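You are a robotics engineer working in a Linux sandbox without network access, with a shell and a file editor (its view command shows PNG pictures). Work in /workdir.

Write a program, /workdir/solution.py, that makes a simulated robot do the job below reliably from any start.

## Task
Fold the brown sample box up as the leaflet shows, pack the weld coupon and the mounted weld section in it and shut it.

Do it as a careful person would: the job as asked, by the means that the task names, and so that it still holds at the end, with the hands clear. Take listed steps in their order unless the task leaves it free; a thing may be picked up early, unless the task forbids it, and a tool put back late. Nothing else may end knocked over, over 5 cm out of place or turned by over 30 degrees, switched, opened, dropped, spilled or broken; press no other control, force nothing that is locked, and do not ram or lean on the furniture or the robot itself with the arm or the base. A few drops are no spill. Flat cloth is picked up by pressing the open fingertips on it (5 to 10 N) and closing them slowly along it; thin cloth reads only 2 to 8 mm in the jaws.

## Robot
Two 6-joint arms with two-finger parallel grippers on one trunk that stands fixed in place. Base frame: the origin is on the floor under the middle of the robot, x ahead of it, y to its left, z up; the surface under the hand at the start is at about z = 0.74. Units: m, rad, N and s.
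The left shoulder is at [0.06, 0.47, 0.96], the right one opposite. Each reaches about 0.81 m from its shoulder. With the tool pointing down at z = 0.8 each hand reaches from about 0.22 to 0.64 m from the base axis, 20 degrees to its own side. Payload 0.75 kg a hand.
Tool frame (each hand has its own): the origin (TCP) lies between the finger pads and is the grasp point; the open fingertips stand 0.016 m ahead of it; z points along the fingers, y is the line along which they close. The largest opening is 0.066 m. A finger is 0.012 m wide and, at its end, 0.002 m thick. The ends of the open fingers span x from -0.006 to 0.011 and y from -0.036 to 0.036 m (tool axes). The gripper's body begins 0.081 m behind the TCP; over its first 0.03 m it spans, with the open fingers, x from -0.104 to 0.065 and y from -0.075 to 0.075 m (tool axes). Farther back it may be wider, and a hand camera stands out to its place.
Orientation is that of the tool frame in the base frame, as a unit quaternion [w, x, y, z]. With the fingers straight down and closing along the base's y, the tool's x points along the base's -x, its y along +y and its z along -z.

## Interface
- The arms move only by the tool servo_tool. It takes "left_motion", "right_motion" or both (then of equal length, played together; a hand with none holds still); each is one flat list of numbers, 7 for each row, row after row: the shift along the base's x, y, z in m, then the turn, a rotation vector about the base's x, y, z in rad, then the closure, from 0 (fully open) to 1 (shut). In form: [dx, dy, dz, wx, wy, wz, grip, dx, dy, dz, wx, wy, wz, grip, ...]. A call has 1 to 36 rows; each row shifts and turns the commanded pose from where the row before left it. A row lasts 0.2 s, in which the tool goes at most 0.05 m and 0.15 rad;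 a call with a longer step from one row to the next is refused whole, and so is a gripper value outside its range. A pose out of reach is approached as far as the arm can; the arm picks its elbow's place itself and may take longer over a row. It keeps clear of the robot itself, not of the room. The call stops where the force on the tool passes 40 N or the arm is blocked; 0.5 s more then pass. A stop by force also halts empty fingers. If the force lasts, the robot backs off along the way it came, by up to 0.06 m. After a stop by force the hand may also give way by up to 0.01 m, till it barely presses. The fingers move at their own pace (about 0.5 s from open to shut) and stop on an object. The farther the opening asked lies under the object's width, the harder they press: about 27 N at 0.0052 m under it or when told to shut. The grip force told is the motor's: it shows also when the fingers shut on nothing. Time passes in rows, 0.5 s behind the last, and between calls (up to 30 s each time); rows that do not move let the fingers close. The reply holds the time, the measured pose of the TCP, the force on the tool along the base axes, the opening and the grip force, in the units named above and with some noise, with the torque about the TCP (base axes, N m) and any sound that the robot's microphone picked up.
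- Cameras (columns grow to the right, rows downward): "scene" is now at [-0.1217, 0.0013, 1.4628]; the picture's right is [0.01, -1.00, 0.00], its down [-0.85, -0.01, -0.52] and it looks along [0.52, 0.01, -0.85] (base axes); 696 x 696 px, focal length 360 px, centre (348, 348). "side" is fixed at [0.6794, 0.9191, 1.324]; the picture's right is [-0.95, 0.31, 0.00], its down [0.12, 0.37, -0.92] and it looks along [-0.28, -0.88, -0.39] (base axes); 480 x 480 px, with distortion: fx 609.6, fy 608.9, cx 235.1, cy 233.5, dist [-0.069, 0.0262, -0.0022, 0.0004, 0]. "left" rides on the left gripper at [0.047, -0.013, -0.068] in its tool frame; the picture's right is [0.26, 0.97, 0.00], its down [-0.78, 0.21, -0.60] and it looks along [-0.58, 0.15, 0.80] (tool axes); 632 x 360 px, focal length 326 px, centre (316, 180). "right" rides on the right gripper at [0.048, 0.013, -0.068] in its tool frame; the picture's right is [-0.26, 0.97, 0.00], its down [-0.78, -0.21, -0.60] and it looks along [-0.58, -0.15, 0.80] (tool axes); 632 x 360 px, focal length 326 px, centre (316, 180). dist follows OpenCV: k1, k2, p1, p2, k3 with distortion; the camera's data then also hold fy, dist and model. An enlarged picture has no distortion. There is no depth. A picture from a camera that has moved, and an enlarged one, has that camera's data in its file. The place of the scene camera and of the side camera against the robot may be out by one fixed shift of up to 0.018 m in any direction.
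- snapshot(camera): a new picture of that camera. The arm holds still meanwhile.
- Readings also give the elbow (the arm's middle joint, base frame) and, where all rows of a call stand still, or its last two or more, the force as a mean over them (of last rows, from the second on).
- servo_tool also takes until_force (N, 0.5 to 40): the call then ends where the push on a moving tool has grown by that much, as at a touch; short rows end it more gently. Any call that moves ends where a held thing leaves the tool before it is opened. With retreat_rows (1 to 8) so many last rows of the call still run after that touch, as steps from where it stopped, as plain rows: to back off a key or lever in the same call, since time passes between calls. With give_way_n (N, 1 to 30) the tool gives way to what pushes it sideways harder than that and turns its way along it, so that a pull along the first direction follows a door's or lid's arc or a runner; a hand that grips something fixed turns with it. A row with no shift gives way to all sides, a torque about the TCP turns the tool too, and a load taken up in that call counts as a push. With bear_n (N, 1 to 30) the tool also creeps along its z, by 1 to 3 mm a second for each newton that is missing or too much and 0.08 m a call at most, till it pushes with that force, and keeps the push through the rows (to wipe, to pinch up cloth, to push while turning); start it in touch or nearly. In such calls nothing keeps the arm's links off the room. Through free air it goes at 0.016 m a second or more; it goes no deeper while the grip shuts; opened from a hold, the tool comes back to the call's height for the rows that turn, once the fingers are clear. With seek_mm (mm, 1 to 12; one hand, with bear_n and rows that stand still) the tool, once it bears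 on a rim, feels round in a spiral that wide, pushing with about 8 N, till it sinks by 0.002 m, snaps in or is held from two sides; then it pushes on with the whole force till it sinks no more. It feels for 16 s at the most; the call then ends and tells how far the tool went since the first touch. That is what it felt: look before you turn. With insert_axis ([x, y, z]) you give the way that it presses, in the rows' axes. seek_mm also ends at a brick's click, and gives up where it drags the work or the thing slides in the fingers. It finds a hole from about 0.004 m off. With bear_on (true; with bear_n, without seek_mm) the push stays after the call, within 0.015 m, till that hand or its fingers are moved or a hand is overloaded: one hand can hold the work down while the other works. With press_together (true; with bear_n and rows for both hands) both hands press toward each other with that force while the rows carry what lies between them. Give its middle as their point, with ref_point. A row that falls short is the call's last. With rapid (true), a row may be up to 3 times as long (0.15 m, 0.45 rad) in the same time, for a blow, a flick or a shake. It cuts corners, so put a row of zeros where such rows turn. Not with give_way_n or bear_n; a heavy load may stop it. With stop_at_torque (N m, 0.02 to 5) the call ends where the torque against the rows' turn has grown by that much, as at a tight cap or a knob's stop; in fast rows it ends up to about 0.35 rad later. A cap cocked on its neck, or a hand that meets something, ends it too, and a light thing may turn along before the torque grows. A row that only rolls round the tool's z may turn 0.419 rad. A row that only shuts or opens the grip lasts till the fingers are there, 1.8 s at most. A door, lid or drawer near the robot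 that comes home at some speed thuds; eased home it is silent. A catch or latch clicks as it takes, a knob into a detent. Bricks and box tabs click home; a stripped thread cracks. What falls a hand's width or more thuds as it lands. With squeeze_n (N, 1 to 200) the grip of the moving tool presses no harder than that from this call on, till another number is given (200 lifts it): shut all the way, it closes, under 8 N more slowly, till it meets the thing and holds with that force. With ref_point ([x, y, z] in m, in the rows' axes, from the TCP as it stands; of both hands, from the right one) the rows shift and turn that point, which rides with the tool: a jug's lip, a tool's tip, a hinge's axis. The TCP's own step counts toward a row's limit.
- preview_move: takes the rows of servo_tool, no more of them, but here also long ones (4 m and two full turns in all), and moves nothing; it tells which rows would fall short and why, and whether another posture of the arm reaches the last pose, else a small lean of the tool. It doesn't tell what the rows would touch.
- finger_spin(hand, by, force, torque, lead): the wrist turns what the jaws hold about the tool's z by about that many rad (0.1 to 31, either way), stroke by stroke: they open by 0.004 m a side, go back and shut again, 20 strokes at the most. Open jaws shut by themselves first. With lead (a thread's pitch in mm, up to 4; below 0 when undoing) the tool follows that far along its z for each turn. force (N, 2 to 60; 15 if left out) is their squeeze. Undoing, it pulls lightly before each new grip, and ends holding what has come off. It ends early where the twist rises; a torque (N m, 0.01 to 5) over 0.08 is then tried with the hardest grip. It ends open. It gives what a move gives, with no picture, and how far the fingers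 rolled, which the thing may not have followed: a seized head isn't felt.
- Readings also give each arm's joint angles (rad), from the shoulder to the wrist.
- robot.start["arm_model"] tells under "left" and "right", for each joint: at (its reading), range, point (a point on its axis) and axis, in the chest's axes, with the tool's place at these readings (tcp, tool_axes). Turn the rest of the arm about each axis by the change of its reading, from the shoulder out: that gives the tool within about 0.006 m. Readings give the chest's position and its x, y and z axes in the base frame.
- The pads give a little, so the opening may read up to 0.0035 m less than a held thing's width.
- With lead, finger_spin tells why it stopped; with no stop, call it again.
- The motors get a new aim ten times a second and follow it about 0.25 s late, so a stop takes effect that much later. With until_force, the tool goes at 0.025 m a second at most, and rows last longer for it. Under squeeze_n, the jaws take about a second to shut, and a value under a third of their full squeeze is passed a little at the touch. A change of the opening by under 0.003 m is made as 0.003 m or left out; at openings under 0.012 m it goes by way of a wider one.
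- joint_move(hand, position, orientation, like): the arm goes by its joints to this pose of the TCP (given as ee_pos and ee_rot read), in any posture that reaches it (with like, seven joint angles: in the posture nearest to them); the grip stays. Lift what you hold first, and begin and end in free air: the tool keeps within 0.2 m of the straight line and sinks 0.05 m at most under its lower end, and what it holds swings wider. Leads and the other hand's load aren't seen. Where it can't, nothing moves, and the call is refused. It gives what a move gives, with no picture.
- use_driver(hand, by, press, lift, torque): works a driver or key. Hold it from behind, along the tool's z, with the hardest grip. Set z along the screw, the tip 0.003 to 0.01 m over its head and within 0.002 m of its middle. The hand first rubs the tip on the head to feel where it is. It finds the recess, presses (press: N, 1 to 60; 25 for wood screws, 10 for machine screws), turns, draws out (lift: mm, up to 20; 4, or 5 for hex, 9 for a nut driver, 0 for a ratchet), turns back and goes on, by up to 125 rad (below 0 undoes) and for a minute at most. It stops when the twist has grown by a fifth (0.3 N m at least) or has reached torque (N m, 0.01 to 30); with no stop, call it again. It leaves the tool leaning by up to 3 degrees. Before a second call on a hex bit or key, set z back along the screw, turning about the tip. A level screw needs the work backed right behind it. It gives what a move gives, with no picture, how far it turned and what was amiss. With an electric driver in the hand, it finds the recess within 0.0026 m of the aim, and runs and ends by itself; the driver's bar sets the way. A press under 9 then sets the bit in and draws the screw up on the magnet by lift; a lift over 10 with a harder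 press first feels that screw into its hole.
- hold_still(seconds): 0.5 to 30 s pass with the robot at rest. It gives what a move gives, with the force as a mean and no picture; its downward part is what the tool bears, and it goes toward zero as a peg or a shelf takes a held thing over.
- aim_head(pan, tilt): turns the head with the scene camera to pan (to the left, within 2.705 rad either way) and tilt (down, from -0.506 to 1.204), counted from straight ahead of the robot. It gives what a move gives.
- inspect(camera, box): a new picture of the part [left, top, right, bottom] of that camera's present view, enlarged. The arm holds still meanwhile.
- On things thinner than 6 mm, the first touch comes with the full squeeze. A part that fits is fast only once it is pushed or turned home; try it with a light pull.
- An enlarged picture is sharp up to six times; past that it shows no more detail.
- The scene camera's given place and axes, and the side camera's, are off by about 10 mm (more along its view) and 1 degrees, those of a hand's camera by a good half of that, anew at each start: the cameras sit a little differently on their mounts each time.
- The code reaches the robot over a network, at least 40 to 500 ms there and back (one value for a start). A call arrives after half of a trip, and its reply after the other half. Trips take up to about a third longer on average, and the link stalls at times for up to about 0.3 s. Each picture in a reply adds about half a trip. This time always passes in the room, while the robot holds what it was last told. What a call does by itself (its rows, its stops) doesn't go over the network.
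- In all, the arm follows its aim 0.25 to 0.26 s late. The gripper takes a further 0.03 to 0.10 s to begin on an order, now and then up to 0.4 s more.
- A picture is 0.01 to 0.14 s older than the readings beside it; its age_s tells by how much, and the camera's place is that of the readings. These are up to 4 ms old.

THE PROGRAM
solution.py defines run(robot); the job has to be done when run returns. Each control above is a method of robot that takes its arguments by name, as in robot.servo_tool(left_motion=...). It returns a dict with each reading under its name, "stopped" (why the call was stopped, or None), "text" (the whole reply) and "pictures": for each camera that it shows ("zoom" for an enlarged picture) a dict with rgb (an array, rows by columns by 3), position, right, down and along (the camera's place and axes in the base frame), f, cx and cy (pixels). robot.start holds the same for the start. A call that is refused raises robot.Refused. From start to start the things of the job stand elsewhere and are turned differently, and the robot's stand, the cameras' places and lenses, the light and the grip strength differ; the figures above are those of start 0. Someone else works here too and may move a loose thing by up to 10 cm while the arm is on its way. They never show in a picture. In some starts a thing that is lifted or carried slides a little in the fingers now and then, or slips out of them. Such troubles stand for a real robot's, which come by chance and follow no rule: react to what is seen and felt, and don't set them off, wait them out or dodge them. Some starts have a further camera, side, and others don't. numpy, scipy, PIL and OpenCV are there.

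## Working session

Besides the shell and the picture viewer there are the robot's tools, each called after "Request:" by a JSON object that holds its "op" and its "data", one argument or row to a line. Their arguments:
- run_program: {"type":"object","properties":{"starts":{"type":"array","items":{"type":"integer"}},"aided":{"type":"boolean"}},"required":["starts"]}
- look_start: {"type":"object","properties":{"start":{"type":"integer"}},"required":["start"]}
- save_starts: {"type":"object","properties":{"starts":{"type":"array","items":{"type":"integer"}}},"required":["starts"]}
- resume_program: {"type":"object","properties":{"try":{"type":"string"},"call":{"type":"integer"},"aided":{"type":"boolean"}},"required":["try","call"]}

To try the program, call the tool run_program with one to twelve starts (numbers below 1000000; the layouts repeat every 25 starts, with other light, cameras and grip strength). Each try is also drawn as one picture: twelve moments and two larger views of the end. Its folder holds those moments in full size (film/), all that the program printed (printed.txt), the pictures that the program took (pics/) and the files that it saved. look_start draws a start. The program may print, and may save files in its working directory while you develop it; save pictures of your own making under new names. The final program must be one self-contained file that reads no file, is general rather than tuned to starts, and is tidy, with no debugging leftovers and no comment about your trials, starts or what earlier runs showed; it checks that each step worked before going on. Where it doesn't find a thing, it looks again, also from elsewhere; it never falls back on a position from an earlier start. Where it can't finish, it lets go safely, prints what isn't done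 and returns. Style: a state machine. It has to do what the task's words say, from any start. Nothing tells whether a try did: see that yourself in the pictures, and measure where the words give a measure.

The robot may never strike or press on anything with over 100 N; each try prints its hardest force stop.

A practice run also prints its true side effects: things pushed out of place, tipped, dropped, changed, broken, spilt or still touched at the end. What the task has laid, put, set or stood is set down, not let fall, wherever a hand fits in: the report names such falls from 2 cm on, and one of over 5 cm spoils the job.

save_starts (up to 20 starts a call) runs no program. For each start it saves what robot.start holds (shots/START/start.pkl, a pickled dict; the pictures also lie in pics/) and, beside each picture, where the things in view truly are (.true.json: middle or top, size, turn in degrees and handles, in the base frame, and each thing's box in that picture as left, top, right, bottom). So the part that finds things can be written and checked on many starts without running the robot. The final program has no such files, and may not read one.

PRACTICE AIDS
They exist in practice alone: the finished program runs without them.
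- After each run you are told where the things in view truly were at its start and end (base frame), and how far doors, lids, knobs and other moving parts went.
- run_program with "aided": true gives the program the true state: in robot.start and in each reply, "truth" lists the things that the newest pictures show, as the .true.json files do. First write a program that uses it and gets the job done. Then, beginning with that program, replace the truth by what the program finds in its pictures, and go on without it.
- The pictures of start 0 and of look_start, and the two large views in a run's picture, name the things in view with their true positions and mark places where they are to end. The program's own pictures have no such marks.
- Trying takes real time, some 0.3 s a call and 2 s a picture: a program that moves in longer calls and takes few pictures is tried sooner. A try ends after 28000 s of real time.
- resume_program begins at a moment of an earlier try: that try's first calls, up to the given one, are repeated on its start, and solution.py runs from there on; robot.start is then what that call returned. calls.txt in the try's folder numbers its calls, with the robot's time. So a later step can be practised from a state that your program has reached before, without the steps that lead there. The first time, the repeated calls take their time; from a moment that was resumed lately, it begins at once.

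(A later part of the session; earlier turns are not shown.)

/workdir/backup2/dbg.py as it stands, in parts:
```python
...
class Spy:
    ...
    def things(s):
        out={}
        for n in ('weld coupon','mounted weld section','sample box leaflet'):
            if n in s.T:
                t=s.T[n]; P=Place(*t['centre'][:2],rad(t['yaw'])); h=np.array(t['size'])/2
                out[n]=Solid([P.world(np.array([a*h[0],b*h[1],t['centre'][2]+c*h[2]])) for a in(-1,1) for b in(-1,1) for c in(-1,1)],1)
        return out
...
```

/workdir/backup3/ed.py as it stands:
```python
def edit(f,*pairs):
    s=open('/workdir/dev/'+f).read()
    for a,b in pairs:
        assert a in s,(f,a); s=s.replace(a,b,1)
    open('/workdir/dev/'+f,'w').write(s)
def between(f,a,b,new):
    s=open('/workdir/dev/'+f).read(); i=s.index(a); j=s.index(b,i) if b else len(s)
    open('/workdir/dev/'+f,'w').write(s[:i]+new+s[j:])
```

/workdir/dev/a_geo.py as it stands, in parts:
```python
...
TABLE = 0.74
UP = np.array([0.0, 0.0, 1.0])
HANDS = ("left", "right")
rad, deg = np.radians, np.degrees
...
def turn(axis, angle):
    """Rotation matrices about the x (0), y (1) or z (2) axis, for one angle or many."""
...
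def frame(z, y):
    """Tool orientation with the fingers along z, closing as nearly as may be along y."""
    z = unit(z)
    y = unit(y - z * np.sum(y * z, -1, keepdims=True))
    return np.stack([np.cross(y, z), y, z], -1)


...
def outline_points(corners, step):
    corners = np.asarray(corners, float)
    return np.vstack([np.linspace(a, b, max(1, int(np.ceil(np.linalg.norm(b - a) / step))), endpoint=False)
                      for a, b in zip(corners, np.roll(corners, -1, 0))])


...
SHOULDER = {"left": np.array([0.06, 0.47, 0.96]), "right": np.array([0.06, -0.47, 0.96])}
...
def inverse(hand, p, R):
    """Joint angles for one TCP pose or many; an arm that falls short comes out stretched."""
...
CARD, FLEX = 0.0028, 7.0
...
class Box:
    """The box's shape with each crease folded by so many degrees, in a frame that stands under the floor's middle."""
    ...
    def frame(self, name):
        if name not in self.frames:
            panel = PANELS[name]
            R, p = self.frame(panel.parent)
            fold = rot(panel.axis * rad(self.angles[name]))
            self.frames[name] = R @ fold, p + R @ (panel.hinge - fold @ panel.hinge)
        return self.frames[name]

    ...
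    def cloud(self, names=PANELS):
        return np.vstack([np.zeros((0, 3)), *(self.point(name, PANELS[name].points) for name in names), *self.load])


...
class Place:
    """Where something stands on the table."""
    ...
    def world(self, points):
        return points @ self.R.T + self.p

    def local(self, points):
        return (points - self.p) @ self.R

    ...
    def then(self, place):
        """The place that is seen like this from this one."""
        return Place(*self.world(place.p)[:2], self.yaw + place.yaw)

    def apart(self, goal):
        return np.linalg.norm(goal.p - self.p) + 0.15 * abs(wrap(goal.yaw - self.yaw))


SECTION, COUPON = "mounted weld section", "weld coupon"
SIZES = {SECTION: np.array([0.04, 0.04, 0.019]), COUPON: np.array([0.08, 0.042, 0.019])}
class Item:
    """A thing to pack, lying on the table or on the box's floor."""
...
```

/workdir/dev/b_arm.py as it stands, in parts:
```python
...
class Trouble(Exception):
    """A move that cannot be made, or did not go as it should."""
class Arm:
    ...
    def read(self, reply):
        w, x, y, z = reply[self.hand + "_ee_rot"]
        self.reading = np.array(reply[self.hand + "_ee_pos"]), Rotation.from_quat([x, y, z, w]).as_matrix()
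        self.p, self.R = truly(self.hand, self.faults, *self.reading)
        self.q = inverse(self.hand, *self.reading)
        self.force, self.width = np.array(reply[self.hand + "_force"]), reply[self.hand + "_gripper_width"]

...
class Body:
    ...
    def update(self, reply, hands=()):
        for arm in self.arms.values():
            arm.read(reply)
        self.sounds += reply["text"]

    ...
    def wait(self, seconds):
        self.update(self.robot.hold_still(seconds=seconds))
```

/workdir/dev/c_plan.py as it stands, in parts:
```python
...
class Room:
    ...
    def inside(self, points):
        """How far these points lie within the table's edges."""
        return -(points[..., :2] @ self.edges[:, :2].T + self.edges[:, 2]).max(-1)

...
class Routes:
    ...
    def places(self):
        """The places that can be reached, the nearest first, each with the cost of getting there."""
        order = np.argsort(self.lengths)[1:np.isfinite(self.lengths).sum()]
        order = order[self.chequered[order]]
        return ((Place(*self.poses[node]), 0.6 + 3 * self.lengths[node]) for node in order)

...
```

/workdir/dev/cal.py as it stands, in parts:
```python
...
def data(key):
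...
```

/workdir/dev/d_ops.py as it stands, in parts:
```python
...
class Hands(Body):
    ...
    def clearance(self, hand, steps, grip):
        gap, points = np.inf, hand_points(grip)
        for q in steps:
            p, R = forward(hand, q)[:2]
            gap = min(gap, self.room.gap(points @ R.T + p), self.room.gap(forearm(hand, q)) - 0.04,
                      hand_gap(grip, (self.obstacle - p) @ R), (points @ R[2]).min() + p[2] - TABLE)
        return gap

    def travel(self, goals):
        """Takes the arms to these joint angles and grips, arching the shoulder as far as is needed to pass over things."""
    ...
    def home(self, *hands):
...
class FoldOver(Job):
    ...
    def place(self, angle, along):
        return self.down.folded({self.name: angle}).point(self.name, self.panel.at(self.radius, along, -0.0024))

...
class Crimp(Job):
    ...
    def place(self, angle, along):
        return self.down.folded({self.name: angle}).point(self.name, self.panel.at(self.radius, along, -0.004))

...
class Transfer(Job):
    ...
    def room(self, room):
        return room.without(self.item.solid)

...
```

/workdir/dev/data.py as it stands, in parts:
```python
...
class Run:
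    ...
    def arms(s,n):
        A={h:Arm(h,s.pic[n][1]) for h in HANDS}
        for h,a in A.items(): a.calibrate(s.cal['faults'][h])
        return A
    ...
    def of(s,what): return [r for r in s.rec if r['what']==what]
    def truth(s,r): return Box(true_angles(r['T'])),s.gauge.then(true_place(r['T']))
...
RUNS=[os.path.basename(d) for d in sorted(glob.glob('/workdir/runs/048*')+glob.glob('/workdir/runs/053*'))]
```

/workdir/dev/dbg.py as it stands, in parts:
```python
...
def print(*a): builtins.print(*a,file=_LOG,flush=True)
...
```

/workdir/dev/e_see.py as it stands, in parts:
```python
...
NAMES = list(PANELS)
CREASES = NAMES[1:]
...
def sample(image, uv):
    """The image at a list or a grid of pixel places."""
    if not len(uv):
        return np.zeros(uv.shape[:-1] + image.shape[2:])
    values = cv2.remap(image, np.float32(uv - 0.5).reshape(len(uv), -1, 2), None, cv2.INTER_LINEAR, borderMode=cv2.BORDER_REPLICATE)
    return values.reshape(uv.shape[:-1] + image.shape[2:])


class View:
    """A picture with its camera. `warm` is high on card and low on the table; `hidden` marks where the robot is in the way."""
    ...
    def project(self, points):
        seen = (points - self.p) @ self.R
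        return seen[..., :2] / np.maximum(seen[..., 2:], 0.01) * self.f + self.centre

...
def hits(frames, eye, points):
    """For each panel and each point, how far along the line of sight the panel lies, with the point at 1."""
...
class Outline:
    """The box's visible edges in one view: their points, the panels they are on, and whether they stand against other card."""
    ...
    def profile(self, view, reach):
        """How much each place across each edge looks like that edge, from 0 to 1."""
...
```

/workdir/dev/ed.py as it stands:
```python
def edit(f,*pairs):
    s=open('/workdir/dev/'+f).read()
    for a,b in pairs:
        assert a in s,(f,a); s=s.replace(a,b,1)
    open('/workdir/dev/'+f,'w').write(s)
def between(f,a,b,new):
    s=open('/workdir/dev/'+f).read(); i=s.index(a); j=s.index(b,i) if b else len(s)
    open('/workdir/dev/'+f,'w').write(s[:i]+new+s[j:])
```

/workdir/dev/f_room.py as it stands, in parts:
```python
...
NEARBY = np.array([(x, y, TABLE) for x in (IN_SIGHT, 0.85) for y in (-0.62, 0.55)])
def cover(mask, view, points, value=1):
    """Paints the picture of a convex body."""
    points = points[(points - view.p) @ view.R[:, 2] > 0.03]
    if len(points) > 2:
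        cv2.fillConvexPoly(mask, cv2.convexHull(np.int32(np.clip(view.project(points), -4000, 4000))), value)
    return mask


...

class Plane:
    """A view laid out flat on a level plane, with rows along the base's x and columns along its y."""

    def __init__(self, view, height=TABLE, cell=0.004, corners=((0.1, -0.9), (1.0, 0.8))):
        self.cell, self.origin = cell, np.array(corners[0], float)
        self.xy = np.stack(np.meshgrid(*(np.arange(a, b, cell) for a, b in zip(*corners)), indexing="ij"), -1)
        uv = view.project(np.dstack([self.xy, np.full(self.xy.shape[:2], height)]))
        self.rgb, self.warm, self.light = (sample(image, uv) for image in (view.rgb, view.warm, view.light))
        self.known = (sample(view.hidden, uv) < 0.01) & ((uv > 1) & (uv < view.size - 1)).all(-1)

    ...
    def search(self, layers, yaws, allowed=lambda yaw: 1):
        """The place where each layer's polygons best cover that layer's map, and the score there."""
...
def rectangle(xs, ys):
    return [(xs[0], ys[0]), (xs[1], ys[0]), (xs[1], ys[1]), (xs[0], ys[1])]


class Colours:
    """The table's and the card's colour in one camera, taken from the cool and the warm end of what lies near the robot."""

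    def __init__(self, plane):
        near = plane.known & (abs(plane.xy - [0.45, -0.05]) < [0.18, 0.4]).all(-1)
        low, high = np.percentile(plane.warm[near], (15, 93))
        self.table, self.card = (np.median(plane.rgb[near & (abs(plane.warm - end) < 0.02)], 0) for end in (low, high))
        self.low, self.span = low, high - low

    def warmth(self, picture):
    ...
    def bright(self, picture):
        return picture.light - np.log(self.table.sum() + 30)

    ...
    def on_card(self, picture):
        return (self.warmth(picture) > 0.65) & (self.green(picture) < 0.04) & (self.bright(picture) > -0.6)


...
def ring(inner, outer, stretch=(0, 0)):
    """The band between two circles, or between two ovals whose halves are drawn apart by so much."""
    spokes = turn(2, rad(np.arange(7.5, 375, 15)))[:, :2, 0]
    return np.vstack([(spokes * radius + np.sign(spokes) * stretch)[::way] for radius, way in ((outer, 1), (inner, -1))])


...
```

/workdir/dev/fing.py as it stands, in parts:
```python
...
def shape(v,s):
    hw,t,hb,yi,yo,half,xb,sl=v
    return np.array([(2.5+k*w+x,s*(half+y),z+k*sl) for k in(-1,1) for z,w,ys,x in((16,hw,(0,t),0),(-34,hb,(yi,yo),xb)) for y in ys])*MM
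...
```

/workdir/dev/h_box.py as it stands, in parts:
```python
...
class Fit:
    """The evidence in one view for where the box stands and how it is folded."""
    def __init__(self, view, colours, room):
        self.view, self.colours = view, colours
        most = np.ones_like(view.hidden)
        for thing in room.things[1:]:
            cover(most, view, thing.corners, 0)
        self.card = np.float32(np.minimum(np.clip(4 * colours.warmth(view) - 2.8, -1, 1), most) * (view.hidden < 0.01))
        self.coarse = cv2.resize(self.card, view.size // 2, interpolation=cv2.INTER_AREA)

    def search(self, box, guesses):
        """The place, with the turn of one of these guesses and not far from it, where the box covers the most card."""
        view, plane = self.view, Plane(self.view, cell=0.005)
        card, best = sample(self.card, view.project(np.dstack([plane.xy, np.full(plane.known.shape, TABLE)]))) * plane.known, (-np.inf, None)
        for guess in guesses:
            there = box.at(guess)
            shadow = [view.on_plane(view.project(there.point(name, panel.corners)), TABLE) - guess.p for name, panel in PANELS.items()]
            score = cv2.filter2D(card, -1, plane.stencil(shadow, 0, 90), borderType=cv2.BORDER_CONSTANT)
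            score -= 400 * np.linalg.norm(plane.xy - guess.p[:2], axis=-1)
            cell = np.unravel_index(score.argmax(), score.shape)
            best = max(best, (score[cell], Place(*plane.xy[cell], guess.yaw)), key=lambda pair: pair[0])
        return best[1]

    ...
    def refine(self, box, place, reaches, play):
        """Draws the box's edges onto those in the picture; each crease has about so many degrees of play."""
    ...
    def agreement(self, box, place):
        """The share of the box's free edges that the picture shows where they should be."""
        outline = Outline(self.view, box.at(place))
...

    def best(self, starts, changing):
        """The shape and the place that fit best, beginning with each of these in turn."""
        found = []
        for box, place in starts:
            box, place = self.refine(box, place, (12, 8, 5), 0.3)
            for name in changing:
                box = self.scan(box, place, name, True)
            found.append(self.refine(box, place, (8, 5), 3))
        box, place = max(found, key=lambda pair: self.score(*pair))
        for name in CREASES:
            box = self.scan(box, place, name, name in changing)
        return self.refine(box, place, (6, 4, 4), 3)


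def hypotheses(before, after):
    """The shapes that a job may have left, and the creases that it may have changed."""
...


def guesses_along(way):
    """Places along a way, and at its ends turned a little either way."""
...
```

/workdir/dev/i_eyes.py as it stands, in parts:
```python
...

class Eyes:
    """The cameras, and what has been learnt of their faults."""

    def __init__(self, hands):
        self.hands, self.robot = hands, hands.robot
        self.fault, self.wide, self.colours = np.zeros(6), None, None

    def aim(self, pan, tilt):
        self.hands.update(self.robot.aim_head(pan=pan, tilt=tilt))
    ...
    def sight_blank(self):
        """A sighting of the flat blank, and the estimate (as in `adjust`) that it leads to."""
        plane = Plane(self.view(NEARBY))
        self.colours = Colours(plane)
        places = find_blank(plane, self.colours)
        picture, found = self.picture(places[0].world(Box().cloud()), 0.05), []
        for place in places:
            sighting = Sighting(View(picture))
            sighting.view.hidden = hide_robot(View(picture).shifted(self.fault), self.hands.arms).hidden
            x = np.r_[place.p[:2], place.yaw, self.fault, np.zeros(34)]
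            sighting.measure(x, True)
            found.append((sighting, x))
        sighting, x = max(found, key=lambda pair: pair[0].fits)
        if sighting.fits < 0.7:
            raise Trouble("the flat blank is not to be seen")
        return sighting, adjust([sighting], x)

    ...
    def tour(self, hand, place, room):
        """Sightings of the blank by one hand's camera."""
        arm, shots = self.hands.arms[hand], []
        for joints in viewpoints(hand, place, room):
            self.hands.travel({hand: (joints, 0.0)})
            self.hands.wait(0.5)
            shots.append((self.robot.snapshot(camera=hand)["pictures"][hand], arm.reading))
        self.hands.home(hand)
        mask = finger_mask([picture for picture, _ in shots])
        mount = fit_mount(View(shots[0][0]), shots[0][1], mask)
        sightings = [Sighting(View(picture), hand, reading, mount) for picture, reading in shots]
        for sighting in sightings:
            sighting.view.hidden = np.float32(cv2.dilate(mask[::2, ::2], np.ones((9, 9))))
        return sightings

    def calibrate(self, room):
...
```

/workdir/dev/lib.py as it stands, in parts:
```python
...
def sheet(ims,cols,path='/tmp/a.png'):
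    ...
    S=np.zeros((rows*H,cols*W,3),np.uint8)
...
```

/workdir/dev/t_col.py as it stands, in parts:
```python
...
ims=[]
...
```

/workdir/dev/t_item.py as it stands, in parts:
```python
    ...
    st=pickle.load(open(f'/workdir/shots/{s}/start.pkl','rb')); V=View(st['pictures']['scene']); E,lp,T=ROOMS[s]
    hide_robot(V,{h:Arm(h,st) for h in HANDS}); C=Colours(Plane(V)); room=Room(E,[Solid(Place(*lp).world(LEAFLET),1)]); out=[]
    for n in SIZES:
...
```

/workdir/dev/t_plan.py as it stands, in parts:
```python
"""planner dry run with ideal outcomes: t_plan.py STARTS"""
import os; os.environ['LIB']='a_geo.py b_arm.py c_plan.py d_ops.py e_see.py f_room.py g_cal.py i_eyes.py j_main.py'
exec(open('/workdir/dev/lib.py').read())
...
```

View /tmp/a.png

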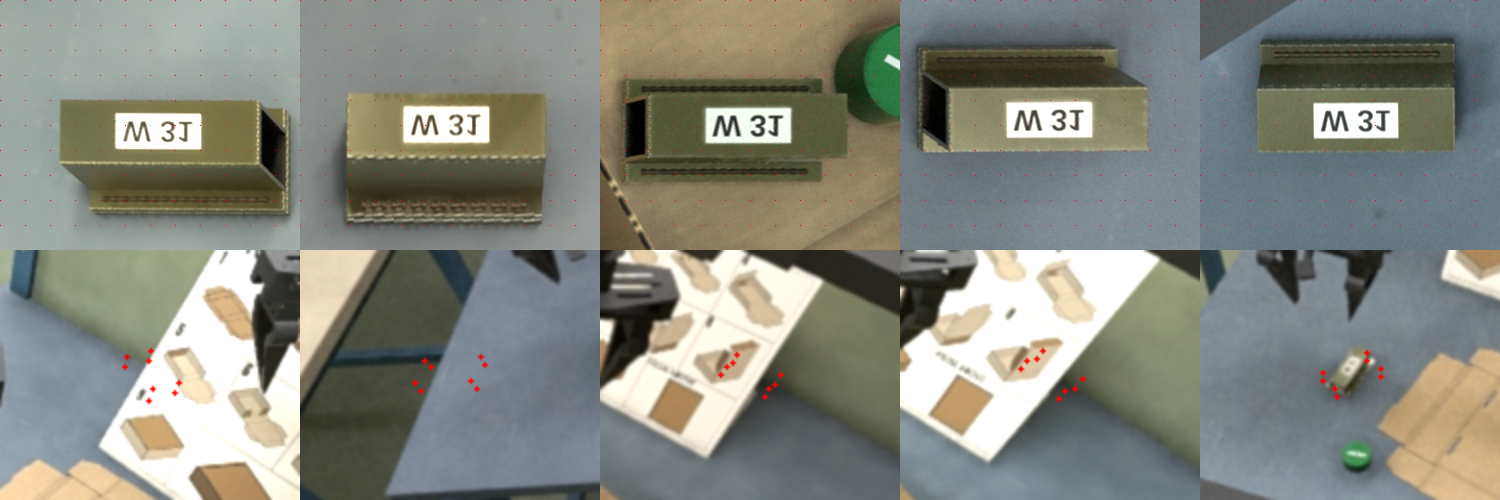

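```bash
cd /workdir/dev; python3 - <<'E'
from ed import *
between('f_room.py','def ring(',None,'''def ring(inner, outer):
    spokes = turn(2, rad(np.arange(0, 361, 15)))[:, :2, 0]
    return np.vstack([spokes * outer, spokes[::-1] * inner])


def item_layers(name, plane, colours):
    """The section is a green disc with a pale mark; the coupon's top is olive with a white label."""
    green, warmth = colours.green(plane), colours.warmth(plane)
    if name == SECTION:
        body = np.clip(green / 0.06 - 1.5, 0, 1)
        return [(body, [ring(0.014, 0.018)]), (1 - 0.5 * body, [ring(0, 0.004)]), (1 - 0.8 * body, [ring(0.023, 0.028)])]
    body = np.clip(green / 0.035 - 0.15 + 0.7 * (abs(warmth - 0.47) < 0.23), -1, 1) * (warmth > 0.18) * (green < 0.17)
    label = np.clip(colours.bright(plane) / 0.3, 0, 1) * np.clip(2.5 - warmth / 0.3, 0, 1) * np.clip(1.3 - green / 0.035, 0, 1)
    return [*((body, [rectangle((s * 0.019, s * 0.038), (-0.011, 0.011))]) for s in (-1, 1)),
            (0.5 + 0.5 * body, [rectangle((-0.04, 0.04), (s * 0.008, s * 0.012)) for s in (-1, 1)]),
            (0.2 + 0.8 * label, [rectangle((-0.0165, 0.0165), (-0.0065, 0.0065))]), (1 - np.maximum(0, body), [ring(0.056, 0.062)])]


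def find_item(name, view, colours, room, near=None):
    """The score and the place of an item: roughly, anywhere on the table, or closely, near where it has been seen."""
    if near:
        plane = Plane(view, near.base + SIZES[name][2], 0.001, near.place.p[:2] + [[-0.085], [0.085]])
    else:
        plane = Plane(view, TABLE + SIZES[name][2], 0.0025, NEARBY[[0, -1], :2] - [[0.05], [0]])
    on_table, yaws = room.inside(plane.xy) > 0, [0] if name == SECTION else rad(np.arange(0, 180, 2 if near else 10))
    return plane.search(item_layers(name, plane, colours), yaws, lambda yaw: on_table)
''')
E
sed -i 's/room=Room(E,\[Solid(Place(\*lp).world(LEAFLET),1)\]); out=\[\]/room=Room(E,[Solid(Place(*lp).world(LEAFLET),1)]); out=[]/' t_item.py; python3 t_item.py
```

```text
0 0.69 18mm (0.07) | 0.75 19mm 0d (0.36)      1 0.47 11mm (0.00) | 0.97 5mm -2d (0.18)
2 0.47 30mm (0.00) | 0.82 29mm 1d (0.20)      3 0.43 30mm (0.01) | 0.92 27mm 5d (0.23)
4 0.47 18mm (0.00) | 0.91 18mm -2d (0.14)      5 0.63 47mm (0.03) | 0.41 50mm -22d (0.13)
6 0.43 5mm (0.00) | 0.16 194mm -62d (0.10)      7 0.36 44mm (0.10) | 0.93 37mm -1d (0.35)
8 0.50 53mm (0.04) | 0.96 47mm 4d (0.11)      9 0.40 8mm (0.01) | 0.85 6mm -2d (0.46)
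10 0.41 9mm (0.00) | 0.87 6mm -3d (0.26)      11 0.64 10mm (0.00) | 0.85 20mm -4d (0.04)
12 0.45 4mm (0.01) | 0.85 4mm 3d (0.06)      13 0.56 34mm (0.05) | 0.90 38mm -3d (0.20)
14 0.41 17mm (0.00) | 0.91 18mm 4d (0.26)      15 0.69 27mm (0.00) | 0.73 35mm 1d (0.18)
16 0.47 15mm (0.00) | 0.88 16mm -2d (0.20)      17 0.60 15mm (0.00) | 0.90 7mm -7d (0.37)
18 0.40 4mm (0.00) | 0.92 2mm -4d (0.20)      19 0.52 54mm (0.00) | 0.91 47mm 0d (0.23)
20 0.56 20mm (0.01) | 0.38 13mm -22d (0.20)      21 0.45 24mm (0.00) | 0.91 19mm -5d (0.18)
22 0.47 12mm (0.00) | 0.61 8mm -2d (0.14)      23 0.49 12mm (0.00) | 0.96 11mm -1d (0.11)
24 0.64 4mm (0.01) | 0.87 7mm 7d (0.13)      0.4381102559
053_start15 68m 0.72 3mm | 69w 0.82 4mm 1d | 597w 0.83 4mm -0d | 617w 0.80 1mm -0d | 630m 0.75 2mm | 631w 0.79 0mm -0d | 671m 0.00 120mm | 672w 0.00 64mm 89d
053_start17 68m 0.73 1mm | 69w 0.80 2mm -0d | 671m 0.80 2mm | 692m 0.84 2mm | 704m 0.84 2mm | 705w 0.81 1mm 1d | 744m 0.00 120mm | 745w 0.00 33mm 7d
053_start22 67m 0.72 3mm | 68w 0.53 3mm 0d | 122w 0.73 3mm 0d | 160m 0.70 3mm | 688m 0.75 0mm | 709w 0.81 1mm 0d | 749m 0.00 120mm | 750w 0.00 98mm 29d
053_start5 68m 0.73 2mm | 69w 0.85 2mm -0d | 583m 0.74 1mm | 595m 0.74 1mm | 614w 0.83 1mm 1d | 626m 0.76 1mm | 627w 0.82 0mm -2d | 666m 0.00 120mm | 667w 0.00 101mm 55d
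```

```bash
cd /workdir/dev; python3 - <<'E'
from ed import *
edit('f_room.py',('''    on_table, yaws = room.inside(plane.xy) > 0, [0] if name == SECTION else rad(np.arange(0, 180, 2 if near else 10))
    return plane.search(item_layers(name, plane, colours), yaws, lambda yaw: on_table)
''','''    free = (room.inside(plane.xy) > 0) & (sample(backdrop(view, room), view.project(plane.points - UP * SIZES[name][2])) < 0.5)
    yaws = [0] if name == SECTION else rad(np.arange(0, 180, 2 if near else 10))
    return plane.search(item_layers(name, plane, colours), yaws, lambda yaw: free)


def vacant(item, view, colours, box):
    """Whether the bare table, or the box's bare floor, shows where this item should be."""
    top = item.corners[1::2]
    points = np.vstack([outline_points(top.mean(0) + (top - top.mean(0)) * share, 0.004) for share in (0.3, 0.6)])
    uv, bare = view.project(points), colours.on_table if item.base == TABLE else colours.on_card
    seen = (sample(view.hidden, uv) < 0.01) & (hits([box.frame(name) for name in NAMES], view.p, points).min(0) > 1)
    return np.mean(seen & (sample(np.float32(bare(view)), uv) > 0.5)) > 0.4
'''),
('''        uv = view.project(np.dstack([self.xy, np.full(self.xy.shape[:2], height)]))
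''','''        self.points = np.dstack([self.xy, np.full(self.xy.shape[:2], height)])
        uv = view.project(self.points)
'''),
('''class Plane:''','''def backdrop(view, room):
    """Where the picture shows the things that stand on the table."""
    mask = np.zeros_like(view.hidden)
    for thing in room.things[1:]:
        cover(mask, view, thing.corners)
    return mask


class Plane:'''),
('''(self.green(picture) < 0.04)''','''(self.green(picture) < 0.025)'''))
edit('h_box.py',('''        most = np.ones_like(view.hidden)
        for thing in room.things[1:]:
            cover(most, view, thing.corners, 0)
        self.card = np.float32(np.minimum(np.clip(4 * colours.warmth(view) - 2.8, -1, 1), most) * (view.hidden < 0.01))
''','''        self.card = np.float32(np.clip(4 * colours.warmth(view) - 2.8, -1, 1 - backdrop(view, room)) * (view.hidden < 0.01))
'''),('''view.project(np.dstack([plane.xy, np.full(plane.known.shape, TABLE)])))''','''view.project(plane.points))'''),
('''        self.view, self.colours = view, colours
''','''        self.view = view
'''))
edit('i_eyes.py',('''        self.fault, self.wide, self.colours = np.zeros(6), None, None
''','''        self.fault, self.wide, self.colours, self.overview, self.wrists = np.zeros(6), None, None, None, {}
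'''),
('''        for sighting in sightings:
            sighting.view.hidden = np.float32(cv2.dilate(mask[::2, ::2], np.ones((9, 9))))
        return sightings
''','''        fingers = np.float32(cv2.dilate(mask[::2, ::2], np.ones((9, 9))))
        for sighting in sightings:
            sighting.view.hidden = fingers
        self.wrists[hand] = mount, fingers, Colours([Plane(sighting.view) for sighting in sightings])
        return sightings
'''),('Colours(plane)','Colours([plane])'))
edit('f_room.py',('''    def __init__(self, plane):
        near = plane.known & (abs(plane.xy - [0.45, -0.05]) < [0.18, 0.4]).all(-1)
        low, high = np.percentile(plane.warm[near], (15, 93))
        self.table, self.card = (np.median(plane.rgb[near & (abs(plane.warm - end) < 0.02)], 0) for end in (low, high))
        self.low, self.span = low, high - low
''','''    def __init__(self, planes):
        near = (abs(planes[0].xy - [0.45, -0.05]) < [0.18, 0.4]).all(-1)
        warm, rgb = (np.concatenate([getattr(plane, part)[near & plane.known] for plane in planes]) for part in ("warm", "rgb"))
        low, high = np.percentile(warm, (15, 93))
        self.table, self.low, self.span = np.median(rgb[abs(warm - low) < 0.02], 0), low, high - low
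'''))
open('i_eyes.py','a').write('''
    def find_box(self, before, after, way, room):
        """The box's shape and place after a job that was to bring it from one shape to the other, and along this way."""
        self.overview = self.view(NEARBY)
        wide, (shapes, changed) = Fit(self.overview, self.colours, room), hypotheses(before, after)
        any_turn = [Place(*way[-1].p[:2], yaw) for yaw in rad(np.arange(0, 360, 5))]
        for guesses, changing in ((guesses_along(way), changed), (any_turn, CREASES)):
            starts = [(box, wide.search(box, guesses)) for box in shapes]
            close = Fit(self.view(np.vstack([place.world(box.cloud()) for box, place in starts]), 0.04), self.colours, room)
            box, place = close.best(starts, changing)
            if close.agreement(box, place) > 0.72:
                return box, place
        raise Trouble("the box is not to be made out")

    def spot(self, name, view, colours, place, room, known=None, closer=None):
        """The item, if this view shows it. Unless it lies where it is known to, it is looked at more closely."""
        view = copy(view)
        for _ in range(3):
            score, at = find_item(name, view, colours, room)
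            if score < 0.15:
                break
            rough = Item(name, at, TABLE + CARD * (abs(place.local(at.p)) < 0.085).all())
            if known and np.linalg.norm(rough.corners[:, None] - known.corners, axis=2).min(1).max() < 0.007 + 0.004 * known.round:
                return known
            score, at = find_item(name, closer(rough.corners, 0.06) if closer else view, colours, room, rough)
            if score > 0.35:
                return Item(name, at, rough.base)
            view.hidden = cover(view.hidden.copy(), view, rough.corners)
        return None

    def find_items(self, box, place, room, known):
        """The items that the last overview shows, and those that it neither shows nor misses at their known places."""
        items = {name: item for name, item in known.items() if not vacant(item, self.overview, self.colours, box.at(place))}
        for name in () if box.shut and len(items) == len(SIZES) else SIZES:
            items[name] = self.spot(name, self.overview, self.colours, place, room, items.get(name), self.view) or items.get(name)
        return {name: item for name, item in items.items() if item}

    def seek_items(self, names, place, room):
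        """Looks for items with the hands' cameras, from several places above the table."""
        items = {}
        for hand, (x, y) in product(HANDS, LOOKOUTS):
            arm, (mount, fingers, colours) = self.hands.arms[hand], self.wrists[hand]
            joints = inverse(hand, np.array([x, y * np.sign(SHOULDER[hand][1]), TABLE + 0.27]), frame(-UP, np.array([0.0, 1.0, 0.0])))
            if len(items) < len(names) and self.hands.clearance(hand, [joints], 0.0) > 0.04:
                self.hands.travel({hand: (joints, 0.0)})
                self.hands.wait(0.5)
                view = View(self.robot.snapshot(camera=hand)["pictures"][hand])
                view.p, view.R, view.hidden = arm.p + arm.R @ mount[0], arm.R @ mount[1], fingers
                found = (self.spot(name, view, colours, place, room) for name in names if name not in items)
                items.update({item.name: item for item in found if item})
            if (x, y) == LOOKOUTS[-1]:
                self.hands.home(hand)
        return items

    def sees_change(self, box, place, items, room):
        """Whether the box or one of these items is no longer where it was."""
        view = self.view(NEARBY)
        return (any(vacant(item, view, self.colours, box.at(place)) for item in items)
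                or Fit(view, self.colours, room).strayed(box, place))
''')
edit('i_eyes.py',('''class Eyes:''','''LOOKOUTS = ((0.27, 0.38), (0.45, 0.3), (0.45, 0.05), (0.28, 0.1))


class Eyes:'''))
edit('h_box.py',('''    def best(self''','''    def strayed(self, box, place):
        """Whether, of the box's edges that are in sight, too few lie where they should."""
        outline = Outline(self.view, box.at(place))
        there = outline.profile(self.view, 1).max(1, initial=0)[outline.free] > 0.2
        return len(there) > 25 and there.mean() < 0.6

    def best(self'''))
E
sed -i 's/Colours(Plane(V))/Colours([Plane(V)])/' t_item.py t_col.py t_v3.py
cat > t_hov.py <<'E'
exec(open('/workdir/dev/data.py').read())
for name in RUNS:
    R=Run(name); a=[];b=[];c=[];v0=[];v1=[];cnt=[]
    for r in R.of('hover'):
        V=R.view(r['n']); box=Box(r['angles']); P=Place(*r['place']); tb,tP=R.truth(r)
        def share(Q):
            o=Outline(V,box.at(Q)); t=o.profile(V,1).max(1,initial=0)[o.free]>0.2; return t.mean() if len(t) else 1,len(t)
        a.append(share(P)[0]); cnt.append(share(P)[1]); b.append(max(share(P.then(Place(*d,0)))[0] for d in ((0.015,0),(0,0.015),(-0.015,0),(0,-0.015))))
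        c.append(max(share(P.then(Place(*d,0)))[0] for d in ((0.04,0),(0,0.04),(-0.04,0),(0,-0.04))))
        for n in SIZES:
            t=r['T'].get(n)
            if t and t['centre'][2]<0.751:
                Q=R.gauge.then(Place(*t['centre'][:2],rad(t['yaw'])))
                v0.append(vacant(Item(n,Q),V,R.colours,box.at(P))); v1.append(vacant(Item(n,Q.then(Place(0.02,0.035,0))),V,R.colours,box.at(P)))
    print(name,len(a),'true',np.sort(a)[:3].round(2),'15mm',np.percentile(b,(50,90,100)).round(2),'40mm',np.percentile(c,(50,90,100)).round(2),'pts',np.sort(cnt)[:3],'vacant true',sum(v0),'moved',sum(v1),'/',len(v1))
E
python3 t_hov.py; python3 t_item.py | head -13
```

```text
048_start14 29 true [0.65 0.78 0.82] 15mm [0.46 0.56 0.69] 40mm [0.36 0.41 0.51] pts [ 94 127 143] vacant true 0 moved 8 / 58
048_start15 4 true [0.93 0.93 0.96] 15mm [0.52 0.56 0.57] 40mm [0.36 0.38 0.38] pts [136 197 230] vacant true 0 moved 7 / 8
048_start2 19 true [0.66 0.88 0.89] 15mm [0.48 0.62 0.66] 40mm [0.31 0.42 0.5 ] pts [142 166 170] vacant true 0 moved 23 / 38
048_start7 23 true [0.9  0.93 0.94] 15mm [0.52 0.62 0.7 ] 40mm [0.34 0.46 0.54] pts [ 96  98 100] vacant true 0 moved 23 / 46
053_start15 28 true [0.94 0.94 0.95] 15mm [0.53 0.66 0.74] 40mm [0.35 0.44 0.63] pts [135 136 198] vacant true 0 moved 41 / 50
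053_start17 34 true [0.8  0.83 0.86] 15mm [0.5  0.6  0.64] 40mm [0.36 0.43 0.47] pts [ 88 123 127] vacant true 0 moved 29 / 62
053_start22 34 true [0.89 0.9  0.92] 15mm [0.5  0.57 0.64] 40mm [0.33 0.47 0.52] pts [114 122 122] vacant true 0 moved 33 / 65
053_start5 27 true [0.88 0.88 0.89] 15mm [0.52 0.65 0.74] 40mm [0.34 0.47 0.64] pts [ 96 172 173] vacant true 0 moved 40 / 48
0 0.69 18mm (0.07) | 0.75 19mm 0d (0.36)      1 0.47 11mm (0.00) | 0.97 5mm -2d (0.11)
2 0.47 30mm (0.00) | 0.82 29mm 1d (0.18)      3 0.43 30mm (0.01) | 0.92 27mm 5d (0.23)
4 0.47 18mm (0.00) | 0.91 18mm -2d (0.14)      5 0.63 47mm (0.03) | 0.41 50mm -22d (0.00)
6 0.43 5mm (0.00) | 0.16 194mm -62d (0.10)      7 0.36 44mm (0.10) | 0.93 37mm -1d (0.01)
8 0.50 53mm (0.04) | 0.96 47mm 4d (0.11)      9 0.40 8mm (0.01) | 0.85 6mm -2d (0.11)
10 0.41 9mm (0.00) | 0.87 6mm -3d (0.25)      11 0.64 10mm (0.00) | 0.85 20mm -4d (0.04)
12 0.45 4mm (0.01) | 0.85 4mm 3d (0.06)      13 0.56 34mm (0.05) | 0.90 38mm -3d (0.07)
14 0.41 17mm (0.00) | 0.91 18mm 4d (0.18)      15 0.69 27mm (0.00) | 0.73 35mm 1d (0.10)
16 0.47 15mm (0.00) | 0.88 16mm -2d (0.20)      17 0.60 15mm (0.00) | 0.90 7mm -7d (0.37)
18 0.40 4mm (0.00) | 0.92 2mm -4d (0.16)      19 0.52 54mm (0.00) | 0.91 47mm 0d (0.23)
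20 0.56 20mm (0.01) | 0.38 13mm -22d (0.12)      21 0.45 24mm (0.00) | 0.91 19mm -5d (0.08)
22 0.47 12mm (0.00) | 0.61 8mm -2d (0.12)      23 0.49 12mm (0.00) | 0.96 11mm -1d (0.11)
24 0.64 4mm (0.01) | 0.87 7mm 7d (0.09)      0.42805226941
```

```bash
cd /workdir/dev; python3 - <<'E'
from ed import *
between('h_box.py','    def strayed(','    def best(','''    def strayed(self, box, place):
        """Whether the box's edges, as far as they are in sight, lie elsewhere."""
        outline = Outline(self.view, box.at(place))
        there = outline.profile(self.view, 1).max(1, initial=0)[outline.free] > 0.2
        return len(there) > 25 and (there.mean() < 0.55 or there.mean() < 0.8 and self.refine(box, place, (8, 8, 5, 3), 0.3)[1].apart(place) > 0.006)

''')
E
cat > t_hov.py <<'E'
exec(open('/workdir/dev/data.py').read())
ims=[]
for name in RUNS:
    R=Run(name); a=[];b=[];c=[];W=[];hid=[]
    for r in R.of('hover'):
        V=R.view(r['n']); box=Box(r['angles']); P=Place(*r['place']); F=Fit(V,R.colours,R.room)
        a.append(F.strayed(box,P)); b+=[F.strayed(box,P.then(Place(*d,0))) for d in ((0.012,0),(0,-0.012))]; c+=[F.strayed(box,P.then(Place(*d,0))) for d in ((-0.04,0),(0,0.04))]
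        for n in SIZES:
            t=r['T'].get(n)
            if t and t['centre'][2]<0.751:
                Q=R.gauge.then(Place(*t['centre'][:2],0)).then(Place(0.03,0.06,0)); uv=V.project(Q.p[None]+UP*0.76); h=sample(V.hidden,uv)[0]>0.01; hid.append(h)
                if not h: W.append([sample(np.float32(f(V)),uv)[0] for f in (R.colours.warmth,R.colours.green,R.colours.bright)])
    print(name,'false',sum(a),'12mm',np.mean(b).round(2),'40mm',np.mean(c).round(2),'hidden',np.mean(hid).round(2),np.percentile(W,(10,50,90),axis=0).T.round(2).tolist())
    if len(ims)<3:
        r=R.of('hover')[3]; V=R.view(r['n']); im=np.uint8(np.clip(V.rgb,0,255)); im[V.hidden>0,0]=150; im[R.colours.on_table(V),2]=200; ims.append(im)
sheet(ims,3)
E
python3 t_hov.py
```

```text
048_start14 false 0 12mm 1.0 40mm 1.0 hidden 0.84 [[-0.02, 0.01, 0.01], [-0.0, -0.0, 0.09], [-0.09, 0.1, 0.15]]
048_start15 false 0 12mm 1.0 40mm 1.0 hidden 0.12 [[-0.01, 0.0, 0.01], [-0.0, -0.0, 0.0], [-0.01, 0.04, 0.06]]
048_start2 false 0 12mm 1.0 40mm 1.0 hidden 0.42 [[-0.02, -0.0, 0.01], [-0.0, -0.0, 0.0], [0.02, 0.03, 0.05]]
048_start7 false 0 12mm 1.0 40mm 1.0 hidden 0.48 [[-0.02, 0.0, 0.02], [-0.0, -0.0, 0.0], [-0.02, 0.02, 0.11]]
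053_start15 false 0 12mm 1.0 40mm 1.0 hidden 0.16 [[-0.01, -0.0, 0.02], [-0.0, -0.0, 0.0], [-0.05, 0.03, 0.1]]
053_start17 false 0 12mm 1.0 40mm 1.0 hidden 0.35 [[0.01, 0.02, 0.15], [-0.0, 0.0, 0.01], [-0.31, -0.11, 0.07]]
053_start22 false 0 12mm 1.0 40mm 1.0 hidden 0.52 [[-0.0, 0.02, 0.06], [-0.01, -0.0, 0.01], [-0.04, -0.01, 0.14]]
053_start5 false 0 12mm 1.0 40mm 1.0 hidden 0.17 [[-0.01, 0.01, 0.04], [-0.01, -0.0, 0.01], [-0.04, 0.06, 0.13]]
```

View /tmp/a.png

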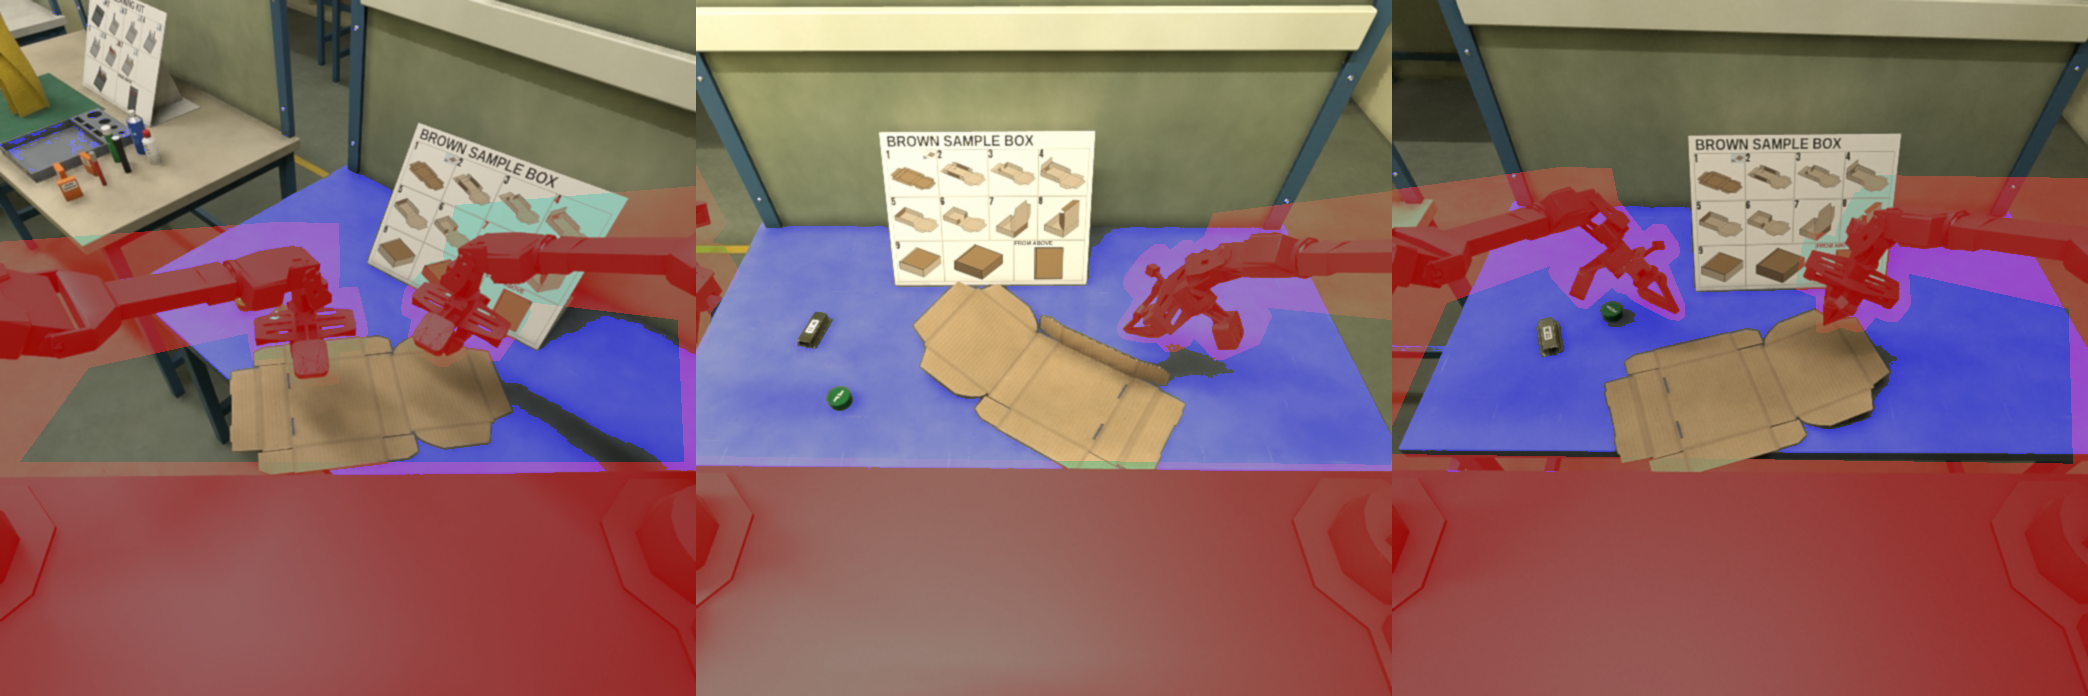

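```bash
cd /workdir/dev; python3 - <<'E'
from ed import *
edit('f_room.py',('''    seen = (sample(view.hidden, uv) < 0.01) & (hits([box.frame(name) for name in NAMES], view.p, points).min(0) > 1)
''','''    seen = hits([box.frame(name) for name in NAMES], view.p, points).min(0) > 1
'''))
E
cat > t_hov.py <<'E'
exec(open('/workdir/dev/data.py').read())
for name in RUNS:
    R=Run(name); v0=[];v1=[]
    for r in R.of('hover'):
        V=R.view(r['n']); box=Box(r['angles']); P=Place(*r['place'])
        for n in SIZES:
            t=r['T'].get(n)
            if t and t['centre'][2]<0.751:
                Q=R.gauge.then(Place(*t['centre'][:2],rad(t['yaw'])))
                v0.append(vacant(Item(n,Q),V,R.colours,box.at(P))); v1.append(vacant(Item(n,Q.then(Place(0.02,0.035,0))),V,R.colours,box.at(P)))
    print(name,'vacant true',sum(v0),'moved',sum(v1),'/',len(v1))
E
python3 t_hov.py; tail -75 i_eyes.py | head -20
```

```text
048_start14 vacant true 0 moved 28 / 58
048_start15 vacant true 0 moved 8 / 8
048_start2 vacant true 0 moved 31 / 38
048_start7 vacant true 0 moved 38 / 46
053_start15 vacant true 0 moved 44 / 50
053_start17 vacant true 0 moved 39 / 62
053_start22 vacant true 0 moved 49 / 65
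053_start5 vacant true 0 moved 43 / 48
        first, x = self.sight_blank()
        self.hands.work_at(Place(*x[:3]), Box(), room)
        sightings = [first, *(sighting for hand in HANDS for sighting in self.tour(hand, Place(*x[:3]), room))]
        if Place(*self.sight_blank()[1][:3]).apart(Place(*x[:3])) > 0.005:
            raise Trouble("the blank has been moved")
        for rough in (True, False):
            for sighting in sightings[1:]:
                sighting.measure(x, rough)
            x = adjust(sightings, x)
        agreed = Counter(s.hand for s in sightings if s.fits > 0.6 and np.linalg.norm(s.misses(x)) < 8)
        if min(agreed[hand] for hand in HANDS) < 4:
            raise Trouble("the cameras do not agree about the blank")
        self.fault = x[3:9]
        for hand, arm in self.hands.arms.items():
            arm.calibrate(faults_of(hand, x))
        return Place(*x[:3])

    def find_box(self, before, after, way, room):
        """The box's shape and place after a job that was to bring it from one shape to the other, and along this way."""
        self.overview = self.view(NEARBY)
```

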